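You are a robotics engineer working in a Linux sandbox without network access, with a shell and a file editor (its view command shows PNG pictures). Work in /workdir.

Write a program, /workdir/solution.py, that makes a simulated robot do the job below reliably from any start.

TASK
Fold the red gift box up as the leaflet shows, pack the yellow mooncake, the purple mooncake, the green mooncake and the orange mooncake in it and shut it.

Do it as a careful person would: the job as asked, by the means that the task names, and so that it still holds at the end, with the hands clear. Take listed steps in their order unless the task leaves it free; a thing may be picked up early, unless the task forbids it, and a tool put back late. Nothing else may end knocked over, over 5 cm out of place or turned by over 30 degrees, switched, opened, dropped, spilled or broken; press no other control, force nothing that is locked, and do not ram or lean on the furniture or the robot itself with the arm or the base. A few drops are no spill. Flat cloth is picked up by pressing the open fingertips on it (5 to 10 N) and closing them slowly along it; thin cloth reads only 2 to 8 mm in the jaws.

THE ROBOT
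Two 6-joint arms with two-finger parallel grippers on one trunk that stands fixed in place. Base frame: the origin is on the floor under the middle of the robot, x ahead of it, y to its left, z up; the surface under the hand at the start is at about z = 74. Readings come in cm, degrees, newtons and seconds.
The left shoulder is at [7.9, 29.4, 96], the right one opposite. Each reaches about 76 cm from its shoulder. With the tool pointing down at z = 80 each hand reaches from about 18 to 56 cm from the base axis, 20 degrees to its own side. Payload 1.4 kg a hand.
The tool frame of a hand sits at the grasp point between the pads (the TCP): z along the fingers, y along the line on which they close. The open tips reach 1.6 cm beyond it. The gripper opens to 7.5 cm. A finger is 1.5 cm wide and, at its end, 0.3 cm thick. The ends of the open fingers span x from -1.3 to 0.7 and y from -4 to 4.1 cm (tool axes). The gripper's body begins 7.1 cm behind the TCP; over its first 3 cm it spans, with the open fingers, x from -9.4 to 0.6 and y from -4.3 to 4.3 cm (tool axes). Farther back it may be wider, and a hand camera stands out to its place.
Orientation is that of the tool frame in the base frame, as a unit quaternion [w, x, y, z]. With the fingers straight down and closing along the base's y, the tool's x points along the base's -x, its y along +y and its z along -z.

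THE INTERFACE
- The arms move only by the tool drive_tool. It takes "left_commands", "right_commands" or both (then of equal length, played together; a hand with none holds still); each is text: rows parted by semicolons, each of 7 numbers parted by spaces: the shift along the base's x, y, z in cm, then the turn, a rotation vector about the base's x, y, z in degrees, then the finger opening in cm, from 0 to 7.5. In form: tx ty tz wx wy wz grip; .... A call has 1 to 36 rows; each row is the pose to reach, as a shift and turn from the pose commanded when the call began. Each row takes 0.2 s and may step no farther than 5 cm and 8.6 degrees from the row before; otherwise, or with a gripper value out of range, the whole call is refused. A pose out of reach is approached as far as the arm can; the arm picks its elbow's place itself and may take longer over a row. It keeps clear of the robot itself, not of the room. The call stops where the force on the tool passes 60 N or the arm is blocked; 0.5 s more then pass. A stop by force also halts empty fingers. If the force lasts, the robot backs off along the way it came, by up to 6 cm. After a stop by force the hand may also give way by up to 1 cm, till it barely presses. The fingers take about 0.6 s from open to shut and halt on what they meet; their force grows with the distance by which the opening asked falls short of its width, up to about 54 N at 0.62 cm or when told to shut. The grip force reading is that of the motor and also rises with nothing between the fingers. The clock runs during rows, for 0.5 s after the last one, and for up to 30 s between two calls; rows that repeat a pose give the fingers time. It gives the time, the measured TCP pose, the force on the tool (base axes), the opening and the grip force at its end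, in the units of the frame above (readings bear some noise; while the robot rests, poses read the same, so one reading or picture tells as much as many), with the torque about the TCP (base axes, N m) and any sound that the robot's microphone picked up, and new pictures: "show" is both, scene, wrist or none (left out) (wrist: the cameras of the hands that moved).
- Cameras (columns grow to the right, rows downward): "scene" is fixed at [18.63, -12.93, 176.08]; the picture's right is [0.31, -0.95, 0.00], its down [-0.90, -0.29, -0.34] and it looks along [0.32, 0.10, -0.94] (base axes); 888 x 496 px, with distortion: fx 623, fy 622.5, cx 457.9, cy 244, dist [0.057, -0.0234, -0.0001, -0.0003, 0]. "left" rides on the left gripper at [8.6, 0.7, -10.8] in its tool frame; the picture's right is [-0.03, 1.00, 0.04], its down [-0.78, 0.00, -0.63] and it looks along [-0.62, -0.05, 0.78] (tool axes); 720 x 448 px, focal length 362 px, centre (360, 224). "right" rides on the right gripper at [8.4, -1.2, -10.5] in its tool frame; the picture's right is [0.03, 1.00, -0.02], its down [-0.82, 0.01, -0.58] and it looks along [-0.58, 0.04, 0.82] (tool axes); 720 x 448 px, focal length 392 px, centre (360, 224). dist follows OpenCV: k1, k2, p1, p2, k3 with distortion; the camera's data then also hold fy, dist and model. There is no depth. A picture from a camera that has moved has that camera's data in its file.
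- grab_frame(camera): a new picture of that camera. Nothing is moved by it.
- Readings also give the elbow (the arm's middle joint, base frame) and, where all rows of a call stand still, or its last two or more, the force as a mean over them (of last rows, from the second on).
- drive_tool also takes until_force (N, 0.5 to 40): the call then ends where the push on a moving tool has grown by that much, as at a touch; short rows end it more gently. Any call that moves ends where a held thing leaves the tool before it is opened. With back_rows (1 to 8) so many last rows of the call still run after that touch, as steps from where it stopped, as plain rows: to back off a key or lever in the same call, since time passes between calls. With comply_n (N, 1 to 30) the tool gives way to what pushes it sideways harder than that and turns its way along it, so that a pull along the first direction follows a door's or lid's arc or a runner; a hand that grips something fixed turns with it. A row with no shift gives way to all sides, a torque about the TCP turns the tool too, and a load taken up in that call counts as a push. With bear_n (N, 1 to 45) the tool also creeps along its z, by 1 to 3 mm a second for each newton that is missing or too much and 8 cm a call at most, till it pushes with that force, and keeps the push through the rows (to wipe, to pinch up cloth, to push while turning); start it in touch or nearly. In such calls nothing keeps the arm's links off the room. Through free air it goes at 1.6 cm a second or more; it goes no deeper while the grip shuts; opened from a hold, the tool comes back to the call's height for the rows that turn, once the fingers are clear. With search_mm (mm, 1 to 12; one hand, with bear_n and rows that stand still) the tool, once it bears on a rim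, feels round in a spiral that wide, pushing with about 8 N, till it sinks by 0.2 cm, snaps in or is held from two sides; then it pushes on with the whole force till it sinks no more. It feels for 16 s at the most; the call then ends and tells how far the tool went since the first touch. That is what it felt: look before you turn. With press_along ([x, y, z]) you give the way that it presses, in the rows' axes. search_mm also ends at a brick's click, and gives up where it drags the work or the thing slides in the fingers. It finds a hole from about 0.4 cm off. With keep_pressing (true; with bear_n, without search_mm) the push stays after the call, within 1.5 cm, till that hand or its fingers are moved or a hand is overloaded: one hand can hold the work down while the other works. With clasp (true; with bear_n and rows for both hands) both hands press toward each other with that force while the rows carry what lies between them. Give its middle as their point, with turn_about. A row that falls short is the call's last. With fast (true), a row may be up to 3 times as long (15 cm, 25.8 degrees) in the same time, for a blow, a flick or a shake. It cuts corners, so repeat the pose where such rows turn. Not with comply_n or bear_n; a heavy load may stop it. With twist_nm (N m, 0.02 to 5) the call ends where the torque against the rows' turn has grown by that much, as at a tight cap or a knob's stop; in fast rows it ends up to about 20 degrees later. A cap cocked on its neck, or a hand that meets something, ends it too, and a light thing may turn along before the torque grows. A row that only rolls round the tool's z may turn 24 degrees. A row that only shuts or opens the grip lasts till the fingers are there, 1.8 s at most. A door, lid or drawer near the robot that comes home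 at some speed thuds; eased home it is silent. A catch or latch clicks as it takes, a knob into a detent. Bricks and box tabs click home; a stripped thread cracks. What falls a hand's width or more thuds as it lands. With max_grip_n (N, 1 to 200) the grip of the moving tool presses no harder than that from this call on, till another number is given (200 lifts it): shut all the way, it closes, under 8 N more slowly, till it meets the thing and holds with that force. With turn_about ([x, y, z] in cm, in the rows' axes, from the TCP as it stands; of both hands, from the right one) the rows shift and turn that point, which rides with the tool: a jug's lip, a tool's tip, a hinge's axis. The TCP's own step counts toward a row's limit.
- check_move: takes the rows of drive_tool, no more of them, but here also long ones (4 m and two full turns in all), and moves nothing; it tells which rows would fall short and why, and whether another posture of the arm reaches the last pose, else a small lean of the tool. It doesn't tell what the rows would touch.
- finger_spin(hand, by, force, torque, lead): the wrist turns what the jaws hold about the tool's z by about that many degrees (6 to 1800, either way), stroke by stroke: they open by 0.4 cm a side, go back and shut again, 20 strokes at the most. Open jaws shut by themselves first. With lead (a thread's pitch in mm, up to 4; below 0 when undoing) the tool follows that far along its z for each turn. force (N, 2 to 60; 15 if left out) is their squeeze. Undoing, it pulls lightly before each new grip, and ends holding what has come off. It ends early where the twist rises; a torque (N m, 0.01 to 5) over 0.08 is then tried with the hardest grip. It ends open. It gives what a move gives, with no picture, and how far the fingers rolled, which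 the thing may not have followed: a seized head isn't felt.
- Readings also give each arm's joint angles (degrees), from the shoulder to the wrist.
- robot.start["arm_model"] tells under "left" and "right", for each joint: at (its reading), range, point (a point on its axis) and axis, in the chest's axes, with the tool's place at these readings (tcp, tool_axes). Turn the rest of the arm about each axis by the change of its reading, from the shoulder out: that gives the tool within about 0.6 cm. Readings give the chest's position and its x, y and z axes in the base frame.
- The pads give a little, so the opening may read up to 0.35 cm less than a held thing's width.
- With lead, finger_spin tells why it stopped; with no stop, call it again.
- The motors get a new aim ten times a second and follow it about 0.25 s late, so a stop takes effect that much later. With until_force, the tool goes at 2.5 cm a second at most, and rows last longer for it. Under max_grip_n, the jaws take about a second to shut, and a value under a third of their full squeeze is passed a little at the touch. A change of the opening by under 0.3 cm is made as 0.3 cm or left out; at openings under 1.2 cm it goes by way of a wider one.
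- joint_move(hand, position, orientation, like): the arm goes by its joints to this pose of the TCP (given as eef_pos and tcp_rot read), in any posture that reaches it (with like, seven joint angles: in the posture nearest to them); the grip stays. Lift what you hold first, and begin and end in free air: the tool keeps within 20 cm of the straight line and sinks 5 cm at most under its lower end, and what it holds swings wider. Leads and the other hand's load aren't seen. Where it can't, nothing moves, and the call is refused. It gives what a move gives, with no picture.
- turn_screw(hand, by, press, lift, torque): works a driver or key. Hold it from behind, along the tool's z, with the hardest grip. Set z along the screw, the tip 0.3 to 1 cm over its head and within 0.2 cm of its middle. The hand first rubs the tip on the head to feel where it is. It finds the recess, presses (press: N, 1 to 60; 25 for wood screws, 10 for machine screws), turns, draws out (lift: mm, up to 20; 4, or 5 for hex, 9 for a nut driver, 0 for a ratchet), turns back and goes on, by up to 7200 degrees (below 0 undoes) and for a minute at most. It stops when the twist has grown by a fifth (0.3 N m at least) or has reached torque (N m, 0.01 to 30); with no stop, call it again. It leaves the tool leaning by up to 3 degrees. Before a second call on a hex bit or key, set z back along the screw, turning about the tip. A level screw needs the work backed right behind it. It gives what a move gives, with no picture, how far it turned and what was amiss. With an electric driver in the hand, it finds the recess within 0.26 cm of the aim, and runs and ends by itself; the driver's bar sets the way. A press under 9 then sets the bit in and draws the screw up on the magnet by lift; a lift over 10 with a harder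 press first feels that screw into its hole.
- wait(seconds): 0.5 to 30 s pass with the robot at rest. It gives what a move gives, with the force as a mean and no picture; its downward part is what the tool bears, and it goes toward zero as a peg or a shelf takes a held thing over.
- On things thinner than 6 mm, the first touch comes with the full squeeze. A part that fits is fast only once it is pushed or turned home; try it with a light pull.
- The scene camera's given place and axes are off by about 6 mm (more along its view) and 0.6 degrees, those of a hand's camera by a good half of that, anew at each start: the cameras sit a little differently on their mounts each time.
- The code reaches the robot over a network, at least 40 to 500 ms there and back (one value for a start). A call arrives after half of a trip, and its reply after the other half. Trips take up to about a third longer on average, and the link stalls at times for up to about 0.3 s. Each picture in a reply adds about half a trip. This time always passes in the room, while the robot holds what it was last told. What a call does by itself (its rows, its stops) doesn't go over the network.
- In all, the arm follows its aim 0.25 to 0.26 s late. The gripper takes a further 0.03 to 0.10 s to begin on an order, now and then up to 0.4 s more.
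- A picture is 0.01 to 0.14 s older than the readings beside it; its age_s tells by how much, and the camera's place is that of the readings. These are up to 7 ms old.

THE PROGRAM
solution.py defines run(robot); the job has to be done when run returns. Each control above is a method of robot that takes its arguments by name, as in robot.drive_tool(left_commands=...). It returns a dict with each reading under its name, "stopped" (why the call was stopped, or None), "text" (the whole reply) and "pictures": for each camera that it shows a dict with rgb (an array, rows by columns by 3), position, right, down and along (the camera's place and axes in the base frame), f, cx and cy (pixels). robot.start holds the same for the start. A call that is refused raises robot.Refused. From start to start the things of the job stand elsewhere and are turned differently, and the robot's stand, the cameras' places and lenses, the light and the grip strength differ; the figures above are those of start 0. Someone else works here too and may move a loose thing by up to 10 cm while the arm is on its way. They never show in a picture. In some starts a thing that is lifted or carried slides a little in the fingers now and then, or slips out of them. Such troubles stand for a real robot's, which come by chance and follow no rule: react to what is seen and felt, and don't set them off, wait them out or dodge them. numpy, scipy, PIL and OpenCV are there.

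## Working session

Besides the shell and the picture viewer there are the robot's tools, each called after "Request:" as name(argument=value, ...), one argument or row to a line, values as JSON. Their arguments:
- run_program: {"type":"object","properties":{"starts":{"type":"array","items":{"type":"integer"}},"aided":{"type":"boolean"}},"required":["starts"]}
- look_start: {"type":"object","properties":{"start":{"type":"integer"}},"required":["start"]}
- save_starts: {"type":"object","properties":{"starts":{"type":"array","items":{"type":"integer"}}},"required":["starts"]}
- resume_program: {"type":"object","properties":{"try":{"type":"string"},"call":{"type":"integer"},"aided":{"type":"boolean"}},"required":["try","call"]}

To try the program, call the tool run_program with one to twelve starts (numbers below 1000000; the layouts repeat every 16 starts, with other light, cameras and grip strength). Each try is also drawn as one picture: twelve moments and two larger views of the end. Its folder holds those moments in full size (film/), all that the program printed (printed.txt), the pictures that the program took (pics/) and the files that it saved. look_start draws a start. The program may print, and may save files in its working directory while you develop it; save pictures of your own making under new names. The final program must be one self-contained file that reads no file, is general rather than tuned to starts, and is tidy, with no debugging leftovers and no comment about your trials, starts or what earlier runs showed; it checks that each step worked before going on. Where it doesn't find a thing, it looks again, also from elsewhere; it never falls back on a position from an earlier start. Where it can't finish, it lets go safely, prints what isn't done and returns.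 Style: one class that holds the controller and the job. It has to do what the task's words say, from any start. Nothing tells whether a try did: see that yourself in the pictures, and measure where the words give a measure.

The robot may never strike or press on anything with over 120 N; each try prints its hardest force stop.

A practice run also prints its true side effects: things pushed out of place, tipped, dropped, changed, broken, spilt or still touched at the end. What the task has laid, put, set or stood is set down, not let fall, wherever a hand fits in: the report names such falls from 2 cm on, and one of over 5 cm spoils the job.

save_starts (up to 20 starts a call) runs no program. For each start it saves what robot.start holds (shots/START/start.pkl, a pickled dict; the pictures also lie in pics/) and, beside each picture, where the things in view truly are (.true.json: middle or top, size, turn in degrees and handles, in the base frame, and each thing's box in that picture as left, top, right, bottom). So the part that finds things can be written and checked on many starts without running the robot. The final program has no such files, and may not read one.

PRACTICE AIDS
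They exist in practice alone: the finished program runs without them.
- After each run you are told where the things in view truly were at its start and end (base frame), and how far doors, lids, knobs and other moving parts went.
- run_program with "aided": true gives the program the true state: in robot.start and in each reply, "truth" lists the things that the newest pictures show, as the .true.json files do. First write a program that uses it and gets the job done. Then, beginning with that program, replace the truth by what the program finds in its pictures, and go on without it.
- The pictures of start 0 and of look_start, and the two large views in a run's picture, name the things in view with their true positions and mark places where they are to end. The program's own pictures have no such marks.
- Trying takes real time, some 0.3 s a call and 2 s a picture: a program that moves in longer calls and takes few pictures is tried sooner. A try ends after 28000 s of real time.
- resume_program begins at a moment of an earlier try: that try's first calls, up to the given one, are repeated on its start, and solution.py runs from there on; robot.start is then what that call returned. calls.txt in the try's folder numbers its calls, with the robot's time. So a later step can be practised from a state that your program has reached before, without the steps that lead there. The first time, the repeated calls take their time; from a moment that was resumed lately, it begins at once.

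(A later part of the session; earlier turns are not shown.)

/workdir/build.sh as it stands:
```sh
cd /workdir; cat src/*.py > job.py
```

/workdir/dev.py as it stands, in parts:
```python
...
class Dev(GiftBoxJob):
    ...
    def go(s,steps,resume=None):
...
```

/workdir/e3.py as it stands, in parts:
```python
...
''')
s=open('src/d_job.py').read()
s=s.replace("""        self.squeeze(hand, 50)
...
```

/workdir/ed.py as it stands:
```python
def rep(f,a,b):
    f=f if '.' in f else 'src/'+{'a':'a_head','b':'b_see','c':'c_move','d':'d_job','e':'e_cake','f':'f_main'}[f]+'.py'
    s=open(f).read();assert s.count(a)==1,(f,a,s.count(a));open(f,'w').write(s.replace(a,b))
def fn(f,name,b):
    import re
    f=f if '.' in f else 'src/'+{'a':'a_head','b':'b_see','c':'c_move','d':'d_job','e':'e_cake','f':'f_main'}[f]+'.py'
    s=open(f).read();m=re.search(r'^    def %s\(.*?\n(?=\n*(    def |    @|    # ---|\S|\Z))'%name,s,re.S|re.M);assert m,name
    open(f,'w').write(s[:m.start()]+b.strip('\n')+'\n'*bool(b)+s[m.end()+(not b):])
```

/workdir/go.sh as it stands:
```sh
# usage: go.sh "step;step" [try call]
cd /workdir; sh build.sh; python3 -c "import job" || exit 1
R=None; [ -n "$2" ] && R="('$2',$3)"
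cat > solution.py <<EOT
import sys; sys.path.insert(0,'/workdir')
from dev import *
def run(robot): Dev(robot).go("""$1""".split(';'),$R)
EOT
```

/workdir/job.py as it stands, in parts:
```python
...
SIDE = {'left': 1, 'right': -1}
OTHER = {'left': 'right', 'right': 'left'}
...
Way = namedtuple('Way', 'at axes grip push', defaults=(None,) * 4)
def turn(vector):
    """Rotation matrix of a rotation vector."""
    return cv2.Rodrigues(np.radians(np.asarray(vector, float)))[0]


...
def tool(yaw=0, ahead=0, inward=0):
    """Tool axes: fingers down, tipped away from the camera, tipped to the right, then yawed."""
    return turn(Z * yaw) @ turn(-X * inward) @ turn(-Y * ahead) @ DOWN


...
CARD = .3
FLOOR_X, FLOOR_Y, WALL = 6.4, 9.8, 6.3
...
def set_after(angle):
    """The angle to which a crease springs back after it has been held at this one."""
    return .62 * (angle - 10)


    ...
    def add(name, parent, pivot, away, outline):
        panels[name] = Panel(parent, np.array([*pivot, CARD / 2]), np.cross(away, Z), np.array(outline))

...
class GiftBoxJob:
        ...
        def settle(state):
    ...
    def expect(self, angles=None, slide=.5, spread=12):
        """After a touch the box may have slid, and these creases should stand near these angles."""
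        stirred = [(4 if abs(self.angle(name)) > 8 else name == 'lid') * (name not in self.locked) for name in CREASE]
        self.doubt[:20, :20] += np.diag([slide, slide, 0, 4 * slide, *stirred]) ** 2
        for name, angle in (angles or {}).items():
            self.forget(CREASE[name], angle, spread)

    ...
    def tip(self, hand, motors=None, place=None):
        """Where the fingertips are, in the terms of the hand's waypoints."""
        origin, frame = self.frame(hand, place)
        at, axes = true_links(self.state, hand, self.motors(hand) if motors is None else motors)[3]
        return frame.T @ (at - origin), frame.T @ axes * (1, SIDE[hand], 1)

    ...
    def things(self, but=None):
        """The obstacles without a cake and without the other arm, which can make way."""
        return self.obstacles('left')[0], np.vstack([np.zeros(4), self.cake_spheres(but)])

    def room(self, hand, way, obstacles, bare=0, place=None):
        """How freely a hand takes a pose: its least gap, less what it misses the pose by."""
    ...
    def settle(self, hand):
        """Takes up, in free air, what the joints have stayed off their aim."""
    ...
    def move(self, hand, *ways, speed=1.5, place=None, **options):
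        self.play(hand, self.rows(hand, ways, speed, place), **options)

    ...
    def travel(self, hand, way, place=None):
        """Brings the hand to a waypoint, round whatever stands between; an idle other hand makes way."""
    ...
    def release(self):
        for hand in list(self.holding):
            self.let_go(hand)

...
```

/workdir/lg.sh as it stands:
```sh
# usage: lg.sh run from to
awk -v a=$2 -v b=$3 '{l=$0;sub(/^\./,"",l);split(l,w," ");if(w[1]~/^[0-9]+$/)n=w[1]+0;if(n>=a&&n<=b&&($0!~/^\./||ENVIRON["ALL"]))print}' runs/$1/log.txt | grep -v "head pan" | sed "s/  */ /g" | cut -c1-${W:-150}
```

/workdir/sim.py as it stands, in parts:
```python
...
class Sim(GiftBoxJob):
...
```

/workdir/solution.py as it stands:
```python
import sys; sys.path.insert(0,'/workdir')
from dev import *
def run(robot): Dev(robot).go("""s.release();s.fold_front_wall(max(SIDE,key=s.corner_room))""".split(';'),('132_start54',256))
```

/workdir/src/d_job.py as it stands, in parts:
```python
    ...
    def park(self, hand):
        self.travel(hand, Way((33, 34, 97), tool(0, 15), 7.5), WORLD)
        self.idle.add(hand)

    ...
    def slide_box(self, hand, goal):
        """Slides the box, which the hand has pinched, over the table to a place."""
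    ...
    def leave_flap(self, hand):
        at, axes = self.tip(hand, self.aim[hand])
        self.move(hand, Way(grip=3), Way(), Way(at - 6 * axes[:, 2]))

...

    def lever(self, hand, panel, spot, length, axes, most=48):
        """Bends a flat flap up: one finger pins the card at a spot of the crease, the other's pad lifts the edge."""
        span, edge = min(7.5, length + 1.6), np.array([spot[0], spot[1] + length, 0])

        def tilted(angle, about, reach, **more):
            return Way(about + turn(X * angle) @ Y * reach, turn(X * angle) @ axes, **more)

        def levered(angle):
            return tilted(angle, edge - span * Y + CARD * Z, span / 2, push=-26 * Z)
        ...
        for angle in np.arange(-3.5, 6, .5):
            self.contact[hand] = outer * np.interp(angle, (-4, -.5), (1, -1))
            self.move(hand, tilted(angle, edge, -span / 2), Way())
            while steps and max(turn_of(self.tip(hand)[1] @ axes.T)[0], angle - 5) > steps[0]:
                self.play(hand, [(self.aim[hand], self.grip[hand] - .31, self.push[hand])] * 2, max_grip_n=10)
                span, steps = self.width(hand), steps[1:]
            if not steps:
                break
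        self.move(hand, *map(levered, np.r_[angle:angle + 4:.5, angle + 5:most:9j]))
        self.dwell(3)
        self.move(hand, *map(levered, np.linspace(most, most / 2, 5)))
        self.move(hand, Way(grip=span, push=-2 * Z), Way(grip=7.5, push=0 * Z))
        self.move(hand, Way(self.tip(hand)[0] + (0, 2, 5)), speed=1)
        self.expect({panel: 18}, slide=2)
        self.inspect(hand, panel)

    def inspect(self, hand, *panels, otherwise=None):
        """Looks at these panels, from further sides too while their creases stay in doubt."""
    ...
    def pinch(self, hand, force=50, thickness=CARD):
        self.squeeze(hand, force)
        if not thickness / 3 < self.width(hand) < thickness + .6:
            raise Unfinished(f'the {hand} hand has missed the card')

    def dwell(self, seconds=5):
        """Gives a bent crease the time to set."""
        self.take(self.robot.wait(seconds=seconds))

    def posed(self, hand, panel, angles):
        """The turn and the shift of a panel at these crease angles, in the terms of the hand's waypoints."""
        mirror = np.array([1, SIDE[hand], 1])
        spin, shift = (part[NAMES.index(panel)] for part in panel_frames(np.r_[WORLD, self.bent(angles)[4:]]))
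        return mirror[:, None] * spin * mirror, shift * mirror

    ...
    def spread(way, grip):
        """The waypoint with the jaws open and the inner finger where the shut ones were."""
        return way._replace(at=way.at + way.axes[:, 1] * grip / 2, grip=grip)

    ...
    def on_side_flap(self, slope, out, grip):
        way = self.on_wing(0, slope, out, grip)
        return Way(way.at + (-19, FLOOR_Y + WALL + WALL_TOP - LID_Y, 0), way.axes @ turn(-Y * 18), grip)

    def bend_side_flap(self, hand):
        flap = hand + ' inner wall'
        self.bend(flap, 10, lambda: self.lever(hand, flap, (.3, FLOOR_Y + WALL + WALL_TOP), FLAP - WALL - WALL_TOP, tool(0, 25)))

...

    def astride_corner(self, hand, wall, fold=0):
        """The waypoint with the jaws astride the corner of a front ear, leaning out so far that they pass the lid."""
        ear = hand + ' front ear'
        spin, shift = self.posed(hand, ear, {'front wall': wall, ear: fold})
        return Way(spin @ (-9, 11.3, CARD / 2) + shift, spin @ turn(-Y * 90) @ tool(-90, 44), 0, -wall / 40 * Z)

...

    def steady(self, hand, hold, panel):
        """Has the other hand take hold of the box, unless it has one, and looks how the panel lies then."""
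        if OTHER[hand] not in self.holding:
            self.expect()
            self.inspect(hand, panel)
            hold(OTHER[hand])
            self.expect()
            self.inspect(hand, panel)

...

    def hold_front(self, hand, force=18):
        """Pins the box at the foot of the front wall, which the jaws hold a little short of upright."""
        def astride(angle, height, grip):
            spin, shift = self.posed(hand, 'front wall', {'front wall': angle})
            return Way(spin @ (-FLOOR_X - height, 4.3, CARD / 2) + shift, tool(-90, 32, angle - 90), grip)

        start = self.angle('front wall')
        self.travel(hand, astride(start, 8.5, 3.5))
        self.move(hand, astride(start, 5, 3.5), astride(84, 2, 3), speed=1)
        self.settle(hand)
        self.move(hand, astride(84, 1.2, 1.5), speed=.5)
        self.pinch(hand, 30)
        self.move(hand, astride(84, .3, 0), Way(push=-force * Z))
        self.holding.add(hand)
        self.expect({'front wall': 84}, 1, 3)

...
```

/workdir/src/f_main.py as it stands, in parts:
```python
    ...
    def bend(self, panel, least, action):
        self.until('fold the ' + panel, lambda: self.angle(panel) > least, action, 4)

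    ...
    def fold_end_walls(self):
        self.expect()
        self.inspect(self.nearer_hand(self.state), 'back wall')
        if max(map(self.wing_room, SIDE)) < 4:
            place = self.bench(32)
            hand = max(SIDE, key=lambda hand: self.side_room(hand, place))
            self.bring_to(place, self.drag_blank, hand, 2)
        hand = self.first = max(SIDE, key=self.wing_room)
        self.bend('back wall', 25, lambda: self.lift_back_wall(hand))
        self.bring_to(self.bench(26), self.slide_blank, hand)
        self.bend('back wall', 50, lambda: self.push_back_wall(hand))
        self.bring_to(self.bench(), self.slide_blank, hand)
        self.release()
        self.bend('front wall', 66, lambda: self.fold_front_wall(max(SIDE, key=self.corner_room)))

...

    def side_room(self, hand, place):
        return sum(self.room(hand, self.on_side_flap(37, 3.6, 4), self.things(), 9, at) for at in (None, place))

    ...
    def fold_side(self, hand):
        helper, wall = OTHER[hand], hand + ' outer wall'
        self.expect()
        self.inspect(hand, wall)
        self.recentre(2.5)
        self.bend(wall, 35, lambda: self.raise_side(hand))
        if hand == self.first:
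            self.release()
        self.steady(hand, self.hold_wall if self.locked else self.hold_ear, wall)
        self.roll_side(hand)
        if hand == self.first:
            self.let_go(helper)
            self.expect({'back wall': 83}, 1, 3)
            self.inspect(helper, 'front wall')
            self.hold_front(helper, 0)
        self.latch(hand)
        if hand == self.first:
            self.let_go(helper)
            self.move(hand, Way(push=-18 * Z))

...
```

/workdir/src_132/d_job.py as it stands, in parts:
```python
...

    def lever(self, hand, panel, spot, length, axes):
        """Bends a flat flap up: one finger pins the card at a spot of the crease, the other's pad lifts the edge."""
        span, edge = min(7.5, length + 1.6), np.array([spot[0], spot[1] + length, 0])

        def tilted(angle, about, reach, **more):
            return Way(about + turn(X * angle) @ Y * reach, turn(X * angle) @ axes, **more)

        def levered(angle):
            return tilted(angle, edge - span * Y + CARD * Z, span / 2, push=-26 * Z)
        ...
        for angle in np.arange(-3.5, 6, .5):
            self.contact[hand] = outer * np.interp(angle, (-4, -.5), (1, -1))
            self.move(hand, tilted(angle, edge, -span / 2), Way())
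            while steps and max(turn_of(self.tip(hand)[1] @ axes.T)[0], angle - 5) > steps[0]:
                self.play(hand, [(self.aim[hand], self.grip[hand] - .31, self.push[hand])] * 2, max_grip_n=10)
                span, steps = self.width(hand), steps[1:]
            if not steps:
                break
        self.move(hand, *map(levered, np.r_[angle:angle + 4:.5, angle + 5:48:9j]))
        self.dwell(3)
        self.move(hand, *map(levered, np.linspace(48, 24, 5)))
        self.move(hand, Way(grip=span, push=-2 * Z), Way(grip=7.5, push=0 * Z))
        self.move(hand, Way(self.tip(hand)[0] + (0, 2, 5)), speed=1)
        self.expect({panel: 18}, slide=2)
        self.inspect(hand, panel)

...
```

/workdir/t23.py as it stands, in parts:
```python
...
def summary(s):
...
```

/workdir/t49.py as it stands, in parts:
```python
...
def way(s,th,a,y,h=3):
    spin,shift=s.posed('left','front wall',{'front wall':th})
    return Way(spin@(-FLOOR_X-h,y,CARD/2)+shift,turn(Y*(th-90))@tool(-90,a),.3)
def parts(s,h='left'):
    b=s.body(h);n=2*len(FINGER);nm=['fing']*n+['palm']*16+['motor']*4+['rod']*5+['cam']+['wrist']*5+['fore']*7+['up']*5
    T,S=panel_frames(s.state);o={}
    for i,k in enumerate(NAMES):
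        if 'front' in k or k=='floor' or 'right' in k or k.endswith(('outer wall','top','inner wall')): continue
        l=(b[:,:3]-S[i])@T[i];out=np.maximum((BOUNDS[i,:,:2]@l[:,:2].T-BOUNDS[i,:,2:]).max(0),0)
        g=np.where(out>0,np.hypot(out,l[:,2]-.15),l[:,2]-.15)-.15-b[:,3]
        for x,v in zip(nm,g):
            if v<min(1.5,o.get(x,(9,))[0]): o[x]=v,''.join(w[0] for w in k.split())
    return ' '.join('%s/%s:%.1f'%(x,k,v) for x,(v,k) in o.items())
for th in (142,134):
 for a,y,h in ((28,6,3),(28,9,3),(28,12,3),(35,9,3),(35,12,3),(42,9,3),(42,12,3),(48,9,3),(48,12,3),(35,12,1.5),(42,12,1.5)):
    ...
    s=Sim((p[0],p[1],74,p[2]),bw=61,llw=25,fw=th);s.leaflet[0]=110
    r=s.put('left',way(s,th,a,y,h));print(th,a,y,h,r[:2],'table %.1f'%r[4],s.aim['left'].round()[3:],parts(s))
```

```bash
cd /workdir && sh lg.sh $(ls runs | tail -1) 0 9999 | grep -v "settle" | awk '!/lever/||/=|box/' | cut -c1-170
```

```text
== s.release() from call 256 t 429.4
 257 let_go r -5.5,4.2,6.9 e 0.3,0.1,0.3 w2.6 box(44.1 3.6 73.2 0 t0)
== s.fold_front_wall(max(SIDE,key=s.corner_room)) from call 257 t 433.6
-- fold the right front ear 257 
 267 lever r -8.9,10.1,-0.0 e -0.1,-0.9,-0.1 w7.5 box(45.3 4.8 73.2 -5 t0)
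 268 lever r -9.9,8.6,-0.7 e -1.1,-1.6,-1.0 w7.5 box(44.9 5.9 75.4 -7 t10) fw=-3
 280 lever r -10.1,8.8,-0.5 e -1.3,-1.5,-0.4 w7.2 rfe=2
 281 lever r -10.0,8.8,-0.5 e -1.2,-1.5,-0.4 w6.9 box(44.7 5.9 75.6 -7 t12)
 292 lever r -9.8,7.0,1.9 e -1.0,-2.5,-0.9 w5.8 LIM4 box(43.6 7.0 75.3 0 t11)
 295 lever r -8.7,9.8,2.3 e 0.1,-0.7,0.5 w7.5 box(44.2 6.3 73.3 3 t0) bw=57
 299 OBS rs 0.95 0.1,-0.1,-0.1,0.1 bw=57 llw=27 0.4s
-- fold the right front ear 299 AGAIN1
 306 lever r -8.8,10.1,-0.0 e 0.0,-0.9,-0.2 w7.5 box(44.8 7.4 73.3 -1 t0) fw=-1
 307 lever r -9.9,8.4,-0.8 e -1.1,-1.7,-1.0 w7.5 box(44.2 9.0 73.2 -2 t0)
 317 lever r -10.2,8.8,-0.6 e -1.4,-1.3,-0.6 w7.5 rfe=5
 324 lever r -10.2,8.8,-0.6 e -1.4,-1.4,-0.4 w7.5 rfe=7
 328 lever r -9.7,8.4,2.2 e -0.9,-0.1,-1.3 w5.9 LIM4 box(43.4 8.6 73.3 2 t0) rfe=64
 330 lever r -9.7,9.6,1.4 e -0.9,-0.1,-0.7 w6.0 LIM4 box(43.3 8.6 73.6 2 t1) fw=-3 rfe=41
 331 lever r -9.3,10.3,2.3 e -0.5,0.6,0.2 w7.5 box(43.2 8.7 73.3 3 t0) rfe=35 bw=54
 332 lever r -9.8,12.5,7.2 e -0.5,0.2,-0.1 w7.5 fw=-1
 335 OBS rs 0.93 0.1,-0.1,-0.1,-0.6 bw=53 llw=27 rfe=36 0.4s
 337 fold_fron r -7.3,15.3,3.2 e 0.3,-0.1,0.0 w6.0 
 341 fold_fron r -8.0,11.4,2.1 e 0.1,0.2,-0.1 w2.9 box(44.4 10.4 73.3 -1 t0)
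 342 squeeze r -7.4,11.2,2.9 e 0.7,-0.0,0.6 w0.2 box(46.9 8.9 73.4 -16 t1) fw=27 rfe=28 bw=50
 343 fold_fron r -4.5,10.8,3.4 e 1.9,-0.5,0.6 w0.2 box(50.6 0.3 73.5 -67 t2) fw=71 rfe=69
 344 slide_box r -5.0,11.0,3.3 e 1.4,-0.3,0.6 w0.2 box(49.9 -0.9 73.4 -72 t1) rfe=74
 345 slide_box r -7.7,9.7,4.2 e 1.0,-0.5,0.8 w0.2 box(47.8 0.1 73.9 -72 t6) fw=68 rfe=66
 346 slide_box r -4.2,10.7,3.5 e 0.8,-0.3,0.2 w0.2 box(48.5 -0.2 73.6 -75 t3) fw=71 rfe=69
 347 fold_fron r 3.5,7.5,3.3 e 7.8,-3.8,1.6 w1.1 box(55.3 4.4 74.3 -68 t5) fw=92 row=-4 rfe=81 bw=33 low=2
 349 fold_fron r -6.9,11.4,2.8 e -0.3,0.1,0.0 w0.2 box(45.5 -1.3 73.2 -79 t0) fw=76 row=-1 rfe=73 bw=43
 350 slide_box r -6.4,11.4,2.9 e 0.2,0.1,0.1 w0.2 box(46.0 -1.1 73.2 -77 t0)
 351 slide_box r -1.9,18.4,3.6 e 0.8,-0.4,0.7 w0.2 box(50.2 -5.3 73.7 -63 t4) fw=72 rfe=62
 352 slide_box r -6.0,11.3,2.8 e 0.4,-0.1,-0.0 w0.2 box(50.5 -5.6 73.3 -64 t0) fw=75 rfe=64
 353 fold_fron r -6.0,11.3,2.9 e 0.5,-0.1,0.1 w0.2 
 354 leave_fla r -6.1,15.5,7.6 e 0.6,-0.1,0.4 w3.0 box(51.7 -6.2 73.2 -62 t0) fw=53 rfe=46
 357 OBS rs 0.17 -6.8,8.5,0.0,62.0 fw=82?(53) bw=53?(44) llw=27? rfe=5?(46) 8.5s
NOTE refind 357
 362 OBS lrs 0.93 -0.0,-0.2,-0.0,-0.2 fw=54 bw=42 llw=27 rfe=46 1.1s
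 362 OBS lrs 0.20 -7.7,-15.8,0.0,107.0 fw=82?(53) bw=53?(44) llw=27? rfe=5?(46) 13.5s
 365 OBS rs 0.93 -0.1,-0.3,0.0,-0.2 fw=54 bw=42 llw=27 rfe=46 0.0s
END 365 t648 box(51.7 -6.2 73.2 -62 t0) yel(52.6 -33.1 74.2 -6 t0) pur(41.4 52.4 74.2 -148 t0) gre(64.3 -30.4 74.2 89 t0) ora(32.4 62.3 74.2 -129 t0) 
```

```bash
cd /workdir && python3 - <<'E' | cut -c1-200
import re
src=open('t49.py').read()
exec(src[:src.index('for th in')].replace("np.where(out>0,np.hypot(out,l[:,2]-.15),l[:,2]-.15)","np.where(out>0,np.hypot(out,l[:,2]-.15),np.maximum(l[:,2]-.15,(BOUNDS[i,:,:2]@l[:,:2].T-BOUNDS[i,:,2:]).max(0)))"))
for bw,w in ((56,0),(64,0),(64,25)):
 for a,y,h in ((46,7.5,3),(50,7.5,3.5),(50,7.5,4),(53,7.5,4.3),(50,8,4)):
    s=Sim((41,0,74,5),bw=bw,llw=w,fw=141);s.leaflet[0]=110
    r=s.put('left',way(s,141,a,y,h));print(bw,w,a,y,h,r[:2],'table %.1f'%r[4],s.aim['left'].round()[3:],parts(s))
for p in ((44,0,0),(46,0,-5),(43,6,-12),(43,-6,12),(44,-6,0)):
    s=Sim((p[0],p[1],74,p[2]),bw=61,fw=141);s.leaflet[0]=110
    r=s.put('left',way(s,141,50,7.5,4));print(p,r[:2],'table %.1f'%r[4],s.aim['left'].round()[3:],parts(s))
E
```

```text
56 0 46 7.5 3 [0. 0.] table 1.0 [-18. -60. -64.] wrist/llw:-1.8
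56 0 50 7.5 3.5 [0. 0.] table 0.6 [-22. -63. -63.] wrist/llw:-0.7
56 0 50 7.5 4 [0. 0.] table 0.9 [-20. -63. -63.] wrist/llw:-0.7
56 0 53 7.5 4.3 [0. 0.] table 0.6 [-24. -65. -62.] palm/llw:1.4 wrist/llw:0.1
56 0 50 8 4 [0. 0.] table 0.9 [-20. -62. -64.] wrist/llw:-0.1
64 0 46 7.5 3 [0. 0.] table 1.0 [-18. -60. -64.] palm/l:0.9 wrist/llw:-1.3
64 0 50 7.5 3.5 [0. 0.] table 0.6 [-22. -63. -63.] palm/llw:0.7 wrist/llw:-0.1
64 0 50 7.5 4 [0. 0.] table 0.9 [-20. -63. -63.] palm/llw:0.5 wrist/llw:-0.1
64 0 53 7.5 4.3 [0. 0.] table 0.6 [-24. -65. -62.] palm/llw:0.4 wrist/llw:0.7
64 0 50 8 4 [0. 0.] table 0.9 [-20. -62. -64.] palm/llw:0.5 wrist/llw:0.4
64 25 46 7.5 3 [0. 0.] table 1.0 [-18. -60. -64.] palm/llw:0.8 motor/llw:0.4 wrist/llw:-4.2
64 25 50 7.5 3.5 [0. 0.] table 0.6 [-22. -63. -63.] palm/llw:0.3 motor/llw:1.0 wrist/llw:-0.4
64 25 50 7.5 4 [0. 0.] table 0.9 [-20. -63. -63.] palm/llw:0.1 motor/llw:0.6 wrist/llw:-0.1
64 25 53 7.5 4.3 [0. 0.] table 0.6 [-24. -65. -62.] palm/llw:-0.2 motor/llw:1.1 wrist/llw:0.4
64 25 50 8 4 [0. 0.] table 0.9 [-20. -62. -64.] palm/llw:-0.1 motor/llw:0.9 wrist/llw:0.0
(44, 0, 0) [0.  2.3] table 1.2 [ -3. -60. -69.] palm/llw:1.2 wrist/llw:0.2
(46, 0, -5) [0.  9.5] table 1.7 [ -3. -57. -67.] wrist/llw:0.9
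(43, 6, -12) [ 0.1 14. ] table 2.6 [ -3. -49. -79.] 
(43, -6, 12) [0. 0.] table 0.9 [-53. -66. -32.] palm/llw:0.9 wrist/llw:-2.3
(44, -6, 0) [0.  0.4] table 1.0 [ -3. -63. -60.] palm/llw:0.9 wrist/llw:-0.5
```

```bash
cd /workdir && python3 - <<'E'
from ed import *
s=open('src/d_job.py').read()
a=s.index('    def astride_corner(');b=s.index('    def steady(')
s=s[:a]+'''    def astride_front(self, hand, angle, grip=0, hold=(2, 4.3, 32)):
        """The waypoint with the jaws astride the front wall; `hold` gives their height on it, their Y and their lean outward."""
        height, y, lean = hold
        spin, shift = self.posed(hand, 'front wall', {'front wall': angle})
        return Way(spin @ (-FLOOR_X - height, y, CARD / 2) + shift, tool(-90, lean, angle - 90), grip)

    def lift_front_wall(self, hand):
        """Takes the flat front wall in the jaws, while the other hand tips the box back by a side flap."""
        helper, spin = OTHER[hand], turn(Y * 15)
        self.hold_side_flap(helper)
        self.expect()
        self.inspect(hand, 'front wall')
        before = self.spread(Way(np.array([-14, 4.3, 1]), tool(-90, 32, -30)), 7.5)
        self.travel(hand, before._replace(at=before.at + 3 * Z))
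        self.move(hand, before, speed=1)
        self.settle(hand)
        at, axes = self.tip(helper, self.aim[helper])
        self.move(helper, Way(FLOOR_X * X + spin @ (at - FLOOR_X * X), spin @ axes))
        self.move(hand, self.spread(Way(np.array([-9.5, 4.3, 1]), tool(-90, 32, -44)), 5), speed=1)
        self.move(helper, Way(grip=3.5))
        self.pinch(hand)
        self.move(hand, self.astride_front(hand, 55), speed=.7)
        self.leave_flap(helper)
        self.park(helper)
        self.swing_front_wall(hand, 55, 110, (2, 4.3, 32))

    def fold_front_wall(self, hand):
        """Folds the standing front wall far over by its corner, where the hand passes beside the lid."""
        hold, start = (3.6, 7.3, 50), max(self.angle('front wall'), 55)
        way = self.astride_front(hand, start, 4.5, hold)
        self.travel(hand, way._replace(at=way.at - 6 * way.axes[:, 2]))
        self.move(hand, way, speed=1)
        self.settle(hand)
        self.pinch(hand)
        self.slide_box(hand, np.r_[42, self.state[1:3], 3 * SIDE[hand]])
        self.swing_front_wall(hand, start, 143, hold)

    def swing_front_wall(self, hand, start, most, hold):
        def swing(*ends):
            self.move(hand, *(self.astride_front(hand, angle, 0, hold)._replace(push=-max(0, angle - rest) / 18 * Z)
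                              for angle in np.linspace(*ends, 9)), speed=.7)

        rest = set_after(most)
        swing(start, most)
        self.dwell(8)
        swing(most, rest)
        self.expect({'front wall': rest})
        self.leave_flap(hand)
        self.inspect(hand, 'front wall')

'''+s[b:]
open('src/d_job.py','w').write(s)
rep('d','def lever(self, hand, panel, spot, length, axes, most=48):','def lever(self, hand, panel, spot, length, axes):')
rep('d','angle + 5:most:9j','angle + 5:48:9j')
rep('d','np.linspace(most, most / 2, 5)','np.linspace(48, 24, 5)')
fn('d','drag_blank','''    def hold_side_flap(self, hand):
        self.bend_side_flap(hand)
        under = self.on_side_flap(37, 0, 4.5)
        self.travel(hand, under._replace(at=under.at + 8 * Y + 3 * Z))
        self.move(hand, Way(under.at + 7.5 * Y + .4 * Z), speed=.7)
        self.settle(hand)
        self.move(hand, Way(under.at + 3.8 * Y + .4 * Z), Way(self.on_side_flap(37, 0, 1.5).at + 3.6 * Y + .6 * Z, grip=1.5),
                  self.on_side_flap(37, 3.6, CARD), speed=.5)
        self.pinch(hand)

    def drag_blank(self, hand, goal):
        """Draws the flat blank to a place by the end of a side flap."""
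        self.hold_side_flap(hand)
        self.slide_box(hand, self.state[:4] - 2.5 * np.r_[turn(Z * self.leaflet[3]) @ X, 0])
        self.slide_box(hand, goal)
        self.leave_flap(hand)
        self.inspect(hand, 'back wall')
''')
fn('d','hold_front','''    def hold_front(self, hand, force=18):
        """Pins the box at the foot of the front wall, which the jaws hold a little short of upright."""
        def astride(angle, height, grip):
            return self.astride_front(hand, angle, grip, (height, 4.3, 32))

        start = self.angle('front wall')
        self.travel(hand, astride(start, 8.5, 3.5))
        self.move(hand, astride(start, 5, 3.5), astride(84, 2, 3), speed=1)
        self.settle(hand)
        self.move(hand, astride(84, 1.2, 1.5), speed=.5)
        self.pinch(hand, 30)
        self.move(hand, astride(84, .3, 0), Way(push=-force * Z))
        self.holding.add(hand)
        self.expect({'front wall': 84}, 1, 3)
''')
s=open('src/f_main.py').read()
a=s.index("        self.bend('front wall', 66");b=s.index('    def side_room(')
s=s[:a]+'''        self.bend('front wall', 30, lambda: self.lift_front_wall(max(SIDE, key=self.front_room)))
        self.bend('front wall', 72, lambda: self.fold_front_wall(OTHER[hand]))

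    def front_room(self, hand):
        return (self.room(hand, Way(np.array([-11, 4.3, 3]), tool(-90, 32, -35), 7), self.things(), 9)
                + self.side_room(OTHER[hand], None))

'''+s[b:]
open('src/f_main.py','w').write(s)
E
sh build.sh; cat > t46.py <<'E'
from t23 import *
for p in ((41,-8.3,8),(44,0,0),(41,6,-9),(46,-4,-5),(40,0,0),(42,0,0),(43,6.6,-12)):
  for h in SIDE:
    s=Sim((p[0],p[1],74,p[2]),bw=60,llw=25,iw=20);s.leaflet[0]=p[0]+21;s.table_front=-48
    r=s.front_room(h)
    try: s.lift_front_wall(h);s.fold_front_wall(h)
    except Unfinished as e: print(e)
    print(p,h,'%.1f'%r,summary(s),[w.replace('_front_wall','') for w in s.warn if 'table' in w and 'lever' not in w])
E
python3 t46.py 2>&1 | cut -c1-300 | tail -20
```

```text
(41, -8.3, 8) left 4.7  []
(41, -8.3, 8) right 6.0  []
(44, 0, 0) left 6.0  []
(44, 0, 0) right 6.0  []
(41, 6, -9) left 6.0  []
(41, 6, -9) right 4.7  []
(46, -4, -5) left 6.0  []
(46, -4, -5) right 6.0  []
(40, 0, 0) left 4.7  []
(40, 0, 0) right 4.7  []
(42, 0, 0) left 6.0  []
(42, 0, 0) right 6.0  []
(43, 6.6, -12) left 6.0  []
(43, 6.6, -12) right 6.0  []
```

```bash
cd /workdir && cat > fw.sh <<'E'
sh go.sh "s.release();s.lift_front_wall(max(SIDE,key=s.front_room));s.fold_front_wall(OTHER[s.first])" $1 $2
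E
cat > lq.sh <<'E'
sh lg.sh ${1:-$(ls runs | tail -1)} ${2:-0} ${3:-9999} | awk '!/lever|settle/||/=|box/' | cut -c1-${W:-150}
E
sh fw.sh 132_start54 256
```

```text
(no output)
```

Request:
resume_program(
  try="132_start54",
  call=256,
  aided=true,
)

```text
start 54: the program ran to its end; ended at 632 s after 107 calls; force stops 0; side effects: none; picture: runs/134_start54/film.png
truly, at the start (base frame, cm): red gift box middle [45.2, 13.5, 73.2], turned -53.0 degrees; yellow mooncake middle [69.6, -20.7, 74.2], turned 40.0 degrees; red gift box inside top [45.5, 13.8, 73.4], turned -53.0 degrees; purple mooncake middle [53.0, 47.0, 74.2], turned -135.0 degrees; green mooncake middle [58.6, -10.8, 74.2], turned 88.0 degrees; orange mooncake middle [39.5, 40.7, 74.2], turned -163.0 degrees; red gift box left inner wall middle [33.1, 29.3, 73.2], turned to 0.0 degrees (shut 90.0, open 0.0); red gift box left wall top middle [35.2, 26.6, 73.2], turned to 0.0 degrees (shut 90.0, open 0.0); red gift box left back ear middle [45.2, 29.1, 73.2], turned to 0.0 degrees (shut 90.0, open 0.0); red gift box left outer wall middle [37.3, 23.9, 73.2], turned to 0.0 degrees (shut 90.0, open 0.0); red gift box left lid wing middle [53.6, 33.9, 73.2], turned to 0.0 degrees (shut 90.0, open 0.0)
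truly, at the end (base frame, cm): red gift box middle [42.2, 0.0, 73.2], turned -94.0 degrees; yellow mooncake middle [52.6, -33.1, 74.2], turned -6.0 degrees; red gift box inside top [42.6, 0.0, 73.4], turned -94.0 degrees; purple mooncake middle [41.4, 52.4, 74.2], turned -148.0 degrees; green mooncake middle [64.3, -30.4, 74.2], turned 89.0 degrees; orange mooncake middle [32.4, 62.3, 74.2], turned -129.0 degrees; red gift box right front ear middle [34.5, -11.8, 76.2], turned to -1.2 degrees (shut 90.0, open 0.0); red gift box front wall middle [35.4, 0.5, 76.3], turned to 82.0 degrees (shut 90.0, open 0.0); red gift box right outer wall middle [41.3, -12.9, 73.3], turned to 0.7 degrees (shut 90.0, open 0.0); red gift box right wall top middle [41.1, -16.4, 73.3], turned to 0.0 degrees (shut 90.0, open 0.0); red gift box right inner wall middle [40.9, -19.8, 73.4], turned to -0.0 degrees (shut 90.0, open 0.0); red gift box left front ear middle [36.2, 12.8, 76.2], turned to -1.2 degrees (shut 90.0, open 0.0); red gift box right back ear middle [49.8, -12.9, 75.4], turned to 0.0 degrees (shut 90.0, open 0.0); red gift box back wall middle [50.8, -0.5, 75.5], turned to 46.2 degrees (shut 90.0, open 0.0); red gift box right lid wing middle [56.7, -12.0, 82.3], turned to -1.5 degrees (shut 90.0, open 0.0); red gift box lid middle [57.3, -1.0, 82.2], turned to -0.6 degrees (shut 90.0, open 0.0)
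truly, parts that move: red gift box left inner wall turns from 90 (shut) to 0 (open) degrees: 0 at the start, -0.1 to 52.4 on the way, 26.9 at the end; red gift box left wall top turns from 90 (shut) to 0 (open) degrees: 0 at the start, -0.2 to 3.3 on the way, 1.2 at the end; red gift box left back ear turns from 90 (shut) to 0 (open) degrees: 0 at the start, 0 to 1.4 on the way, 1.3 at the end; red gift box left outer wall turns from 90 (shut) to 0 (open) degrees: 0 at the start, -0.1 to 2 on the way, 0 at the end; red gift box left lid wing turns from 90 (shut) to 0 (open) degrees: 0 at the start, 0 to 26.6 on the way, 26.5 at the end; red gift box front wall turns from 90 (shut) to 0 (open) degrees: 0 at the start, 0 to 138.7 on the way, 82 at the end; red gift box right outer wall turns from 90 (shut) to 0 (open) degrees: 0.3 at the start, 0 to 1.8 on the way, 0.7 at the end; red gift box right front ear turns from 90 (shut) to 0 (open) degrees: 0.7 at the start, -5.6 to 0.7 on the way, -1.2 at the end
```

```bash
cd /workdir && sh lq.sh
```

```text
== s.release() from call 256 t 429.4
 257 let_go r -5.5,4.2,6.9 e 0.3,0.1,0.3 w2.6 box(44.1 3.6 73.2 0 t0)
== s.lift_front_wall(max(SIDE,key=s.front_room)) from call 257 t 433.6
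-- fold the left inner wall 257 
 267 lever l 1.3,17.6,0.8 e 1.0,-0.9,0.7 w7.5 box(44.7 1.5 73.2 -1 t0) bw=59
 268 lever l 0.1,16.9,-0.0 e -0.2,-0.7,-0.3 w7.5 box(44.4 0.7 73.2 -1 t0)
 278 lever l 1.2,14.7,1.8 e 0.9,-2.7,-0.7 w5.9 box(45.2 -1.4 73.2 -1 t0)
 281 lever l 1.1,17.5,1.8 e 0.8,-0.6,0.3 w7.5 box(44.7 0.0 73.2 -1 t0)
 282 lever l 1.2,19.2,6.9 e 0.1,-0.3,0.1 w7.5 box(44.4 0.2 73.2 0 t0)
 285 OBS ls 0.95 -0.2,-0.4,-0.2,-0.4 bw=58 llw=26 0.3s
-- fold the left inner wall 285 AGAIN1
 299 lever l -0.6,20.1,-0.3 e -0.9,0.4,-0.4 w6.9 box(44.5 0.5 73.2 0 t0)
 307 lever l 0.0,18.4,2.2 e -0.3,-0.6,-0.6 w6.3 lwt=3 liw=51
 !! {'stopped': 'stopped in row 6 (left hand): the held thing left the tool; the commanded pose is now the measured one'}
 311 lever l -0.7,20.2,1.2 e -1.0,0.4,-0.5 w5.9 box(44.2 0.6 73.2 1 t0) lwt=-0 liw=25
 312 lever l 0.1,20.3,2.0 e -0.2,0.5,0.3 w7.5 box(44.3 0.2 73.2 1 t0)
 317 OBS ls 0.96 0.1,-0.4,-0.2,-0.3 bw=57 llw=26 liw=25 0.3s
 319 hold_side l -0.5,22.8,2.3 e -0.7,-0.2,0.1 w4.7 
 324 hold_side l 0.1,19.6,2.3 e -0.1,-0.1,0.0 w1.4 box(44.2 -0.2 73.3 2 t0) low=2
 325 squeeze l 0.1,19.6,2.4 e -0.1,-0.1,0.1 w0.2 lwt=3 liw=32
 329 OBS rs 0.95 0.1,-0.0,-0.1,0.1 bw=56 llw=27 lwt=0(3) liw=34 0.2s
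 331 lift_fron r -10.8,4.7,2.7 e -0.0,0.4,-0.2 w7.5 
 335 lift_fron l 2.7,19.7,4.2 e 1.3,0.2,0.5 w0.2 box(45.5 0.2 74.7 1 t11)
 336 lift_fron r -7.8,4.6,2.6 e -0.1,0.3,-0.1 w5.0 box(44.7 0.1 74.8 1 t13)
 337 lift_fron l 1.9,19.6,4.0 e 0.5,0.1,0.3 w3.5 box(44.6 0.1 74.4 1 t11) liw=27
 338 squeeze r -7.1,4.1,3.7 e 0.6,-0.2,0.9 w0.2 box(45.5 0.2 74.3 -1 t10) fw=32 lwt=1
 339 lift_fron r -5.2,3.0,4.6 e 2.3,-1.3,2.8 w0.2 box(46.9 1.5 74.8 -1 t12) fw=36
 340 leave_fla l -0.6,23.7,7.3 e 0.1,0.0,-0.2 w3.0 box(46.4 1.5 74.5 -1 t10) fw=39
 341 travel l -10.1,34.2,24.5 e 0.4,-0.1,0.4 w7.5 bw=55
 342 swing r -4.3,3.3,2.4 e 1.4,-1.0,0.4 w0.2 box(45.5 1.8 73.2 3 t0) fw=106
 344 swing r -7.3,3.9,2.3 e 0.1,-0.4,0.4 w0.2 box(44.6 0.5 73.3 0 t1) fw=62
 345 leave_fla r -9.6,7.1,6.9 e 0.2,-0.4,0.5 w3.0 
 348 OBS rs 0.93 -0.2,-0.3,-0.1,-0.6 fw=65(61) bw=53 llw=28 liw=29 0.3s
== s.fold_front_wall(OTHER[s.first]) from call 348 t 596.4
 350 fold_fron r -7.6,7.1,3.5 e 0.3,-0.2,0.1 w4.5 
 353 squeeze r -8.0,7.2,3.6 e -0.0,-0.1,0.2 w0.2 fw=65
 354 slide_box r -8.0,7.2,3.6 e -0.0,-0.1,0.2 w0.2 
 355 slide_box r -10.8,7.0,3.8 e -0.0,0.2,0.1 w0.2 box(42.1 0.2 73.4 -3 t1)
 356 slide_box r -7.9,7.2,3.9 e 0.1,0.0,0.3 w0.2 
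 357 swing r -2.2,6.8,2.8 e 1.3,-0.5,0.5 w0.2 box(43.3 1.0 73.4 -3 t1) fw=138 bw=44
 359 swing r -7.0,7.2,3.9 e -0.1,-0.1,0.2 w0.2 box(42.0 0.1 73.2 -4 t0) fw=83 bw=46 low=0
 360 leave_fla r -7.2,11.9,7.6 e 0.2,-0.0,0.1 w3.1 
 363 OBS rs 0.96 0.1,-0.4,-0.1,-0.2 fw=81 bw=44 llw=27 liw=26 0.3s
END 363 t631 box(42.2 0.0 73.2 -4 t0) yel(52.6 -33.1 74.2 -6 t0) pur(41.4 52.4 74.2 -148 t0) gre(64.3 -30.4 74.2 89 t0) ora(32.4 62.3 74.2 -129 t0) fw
```

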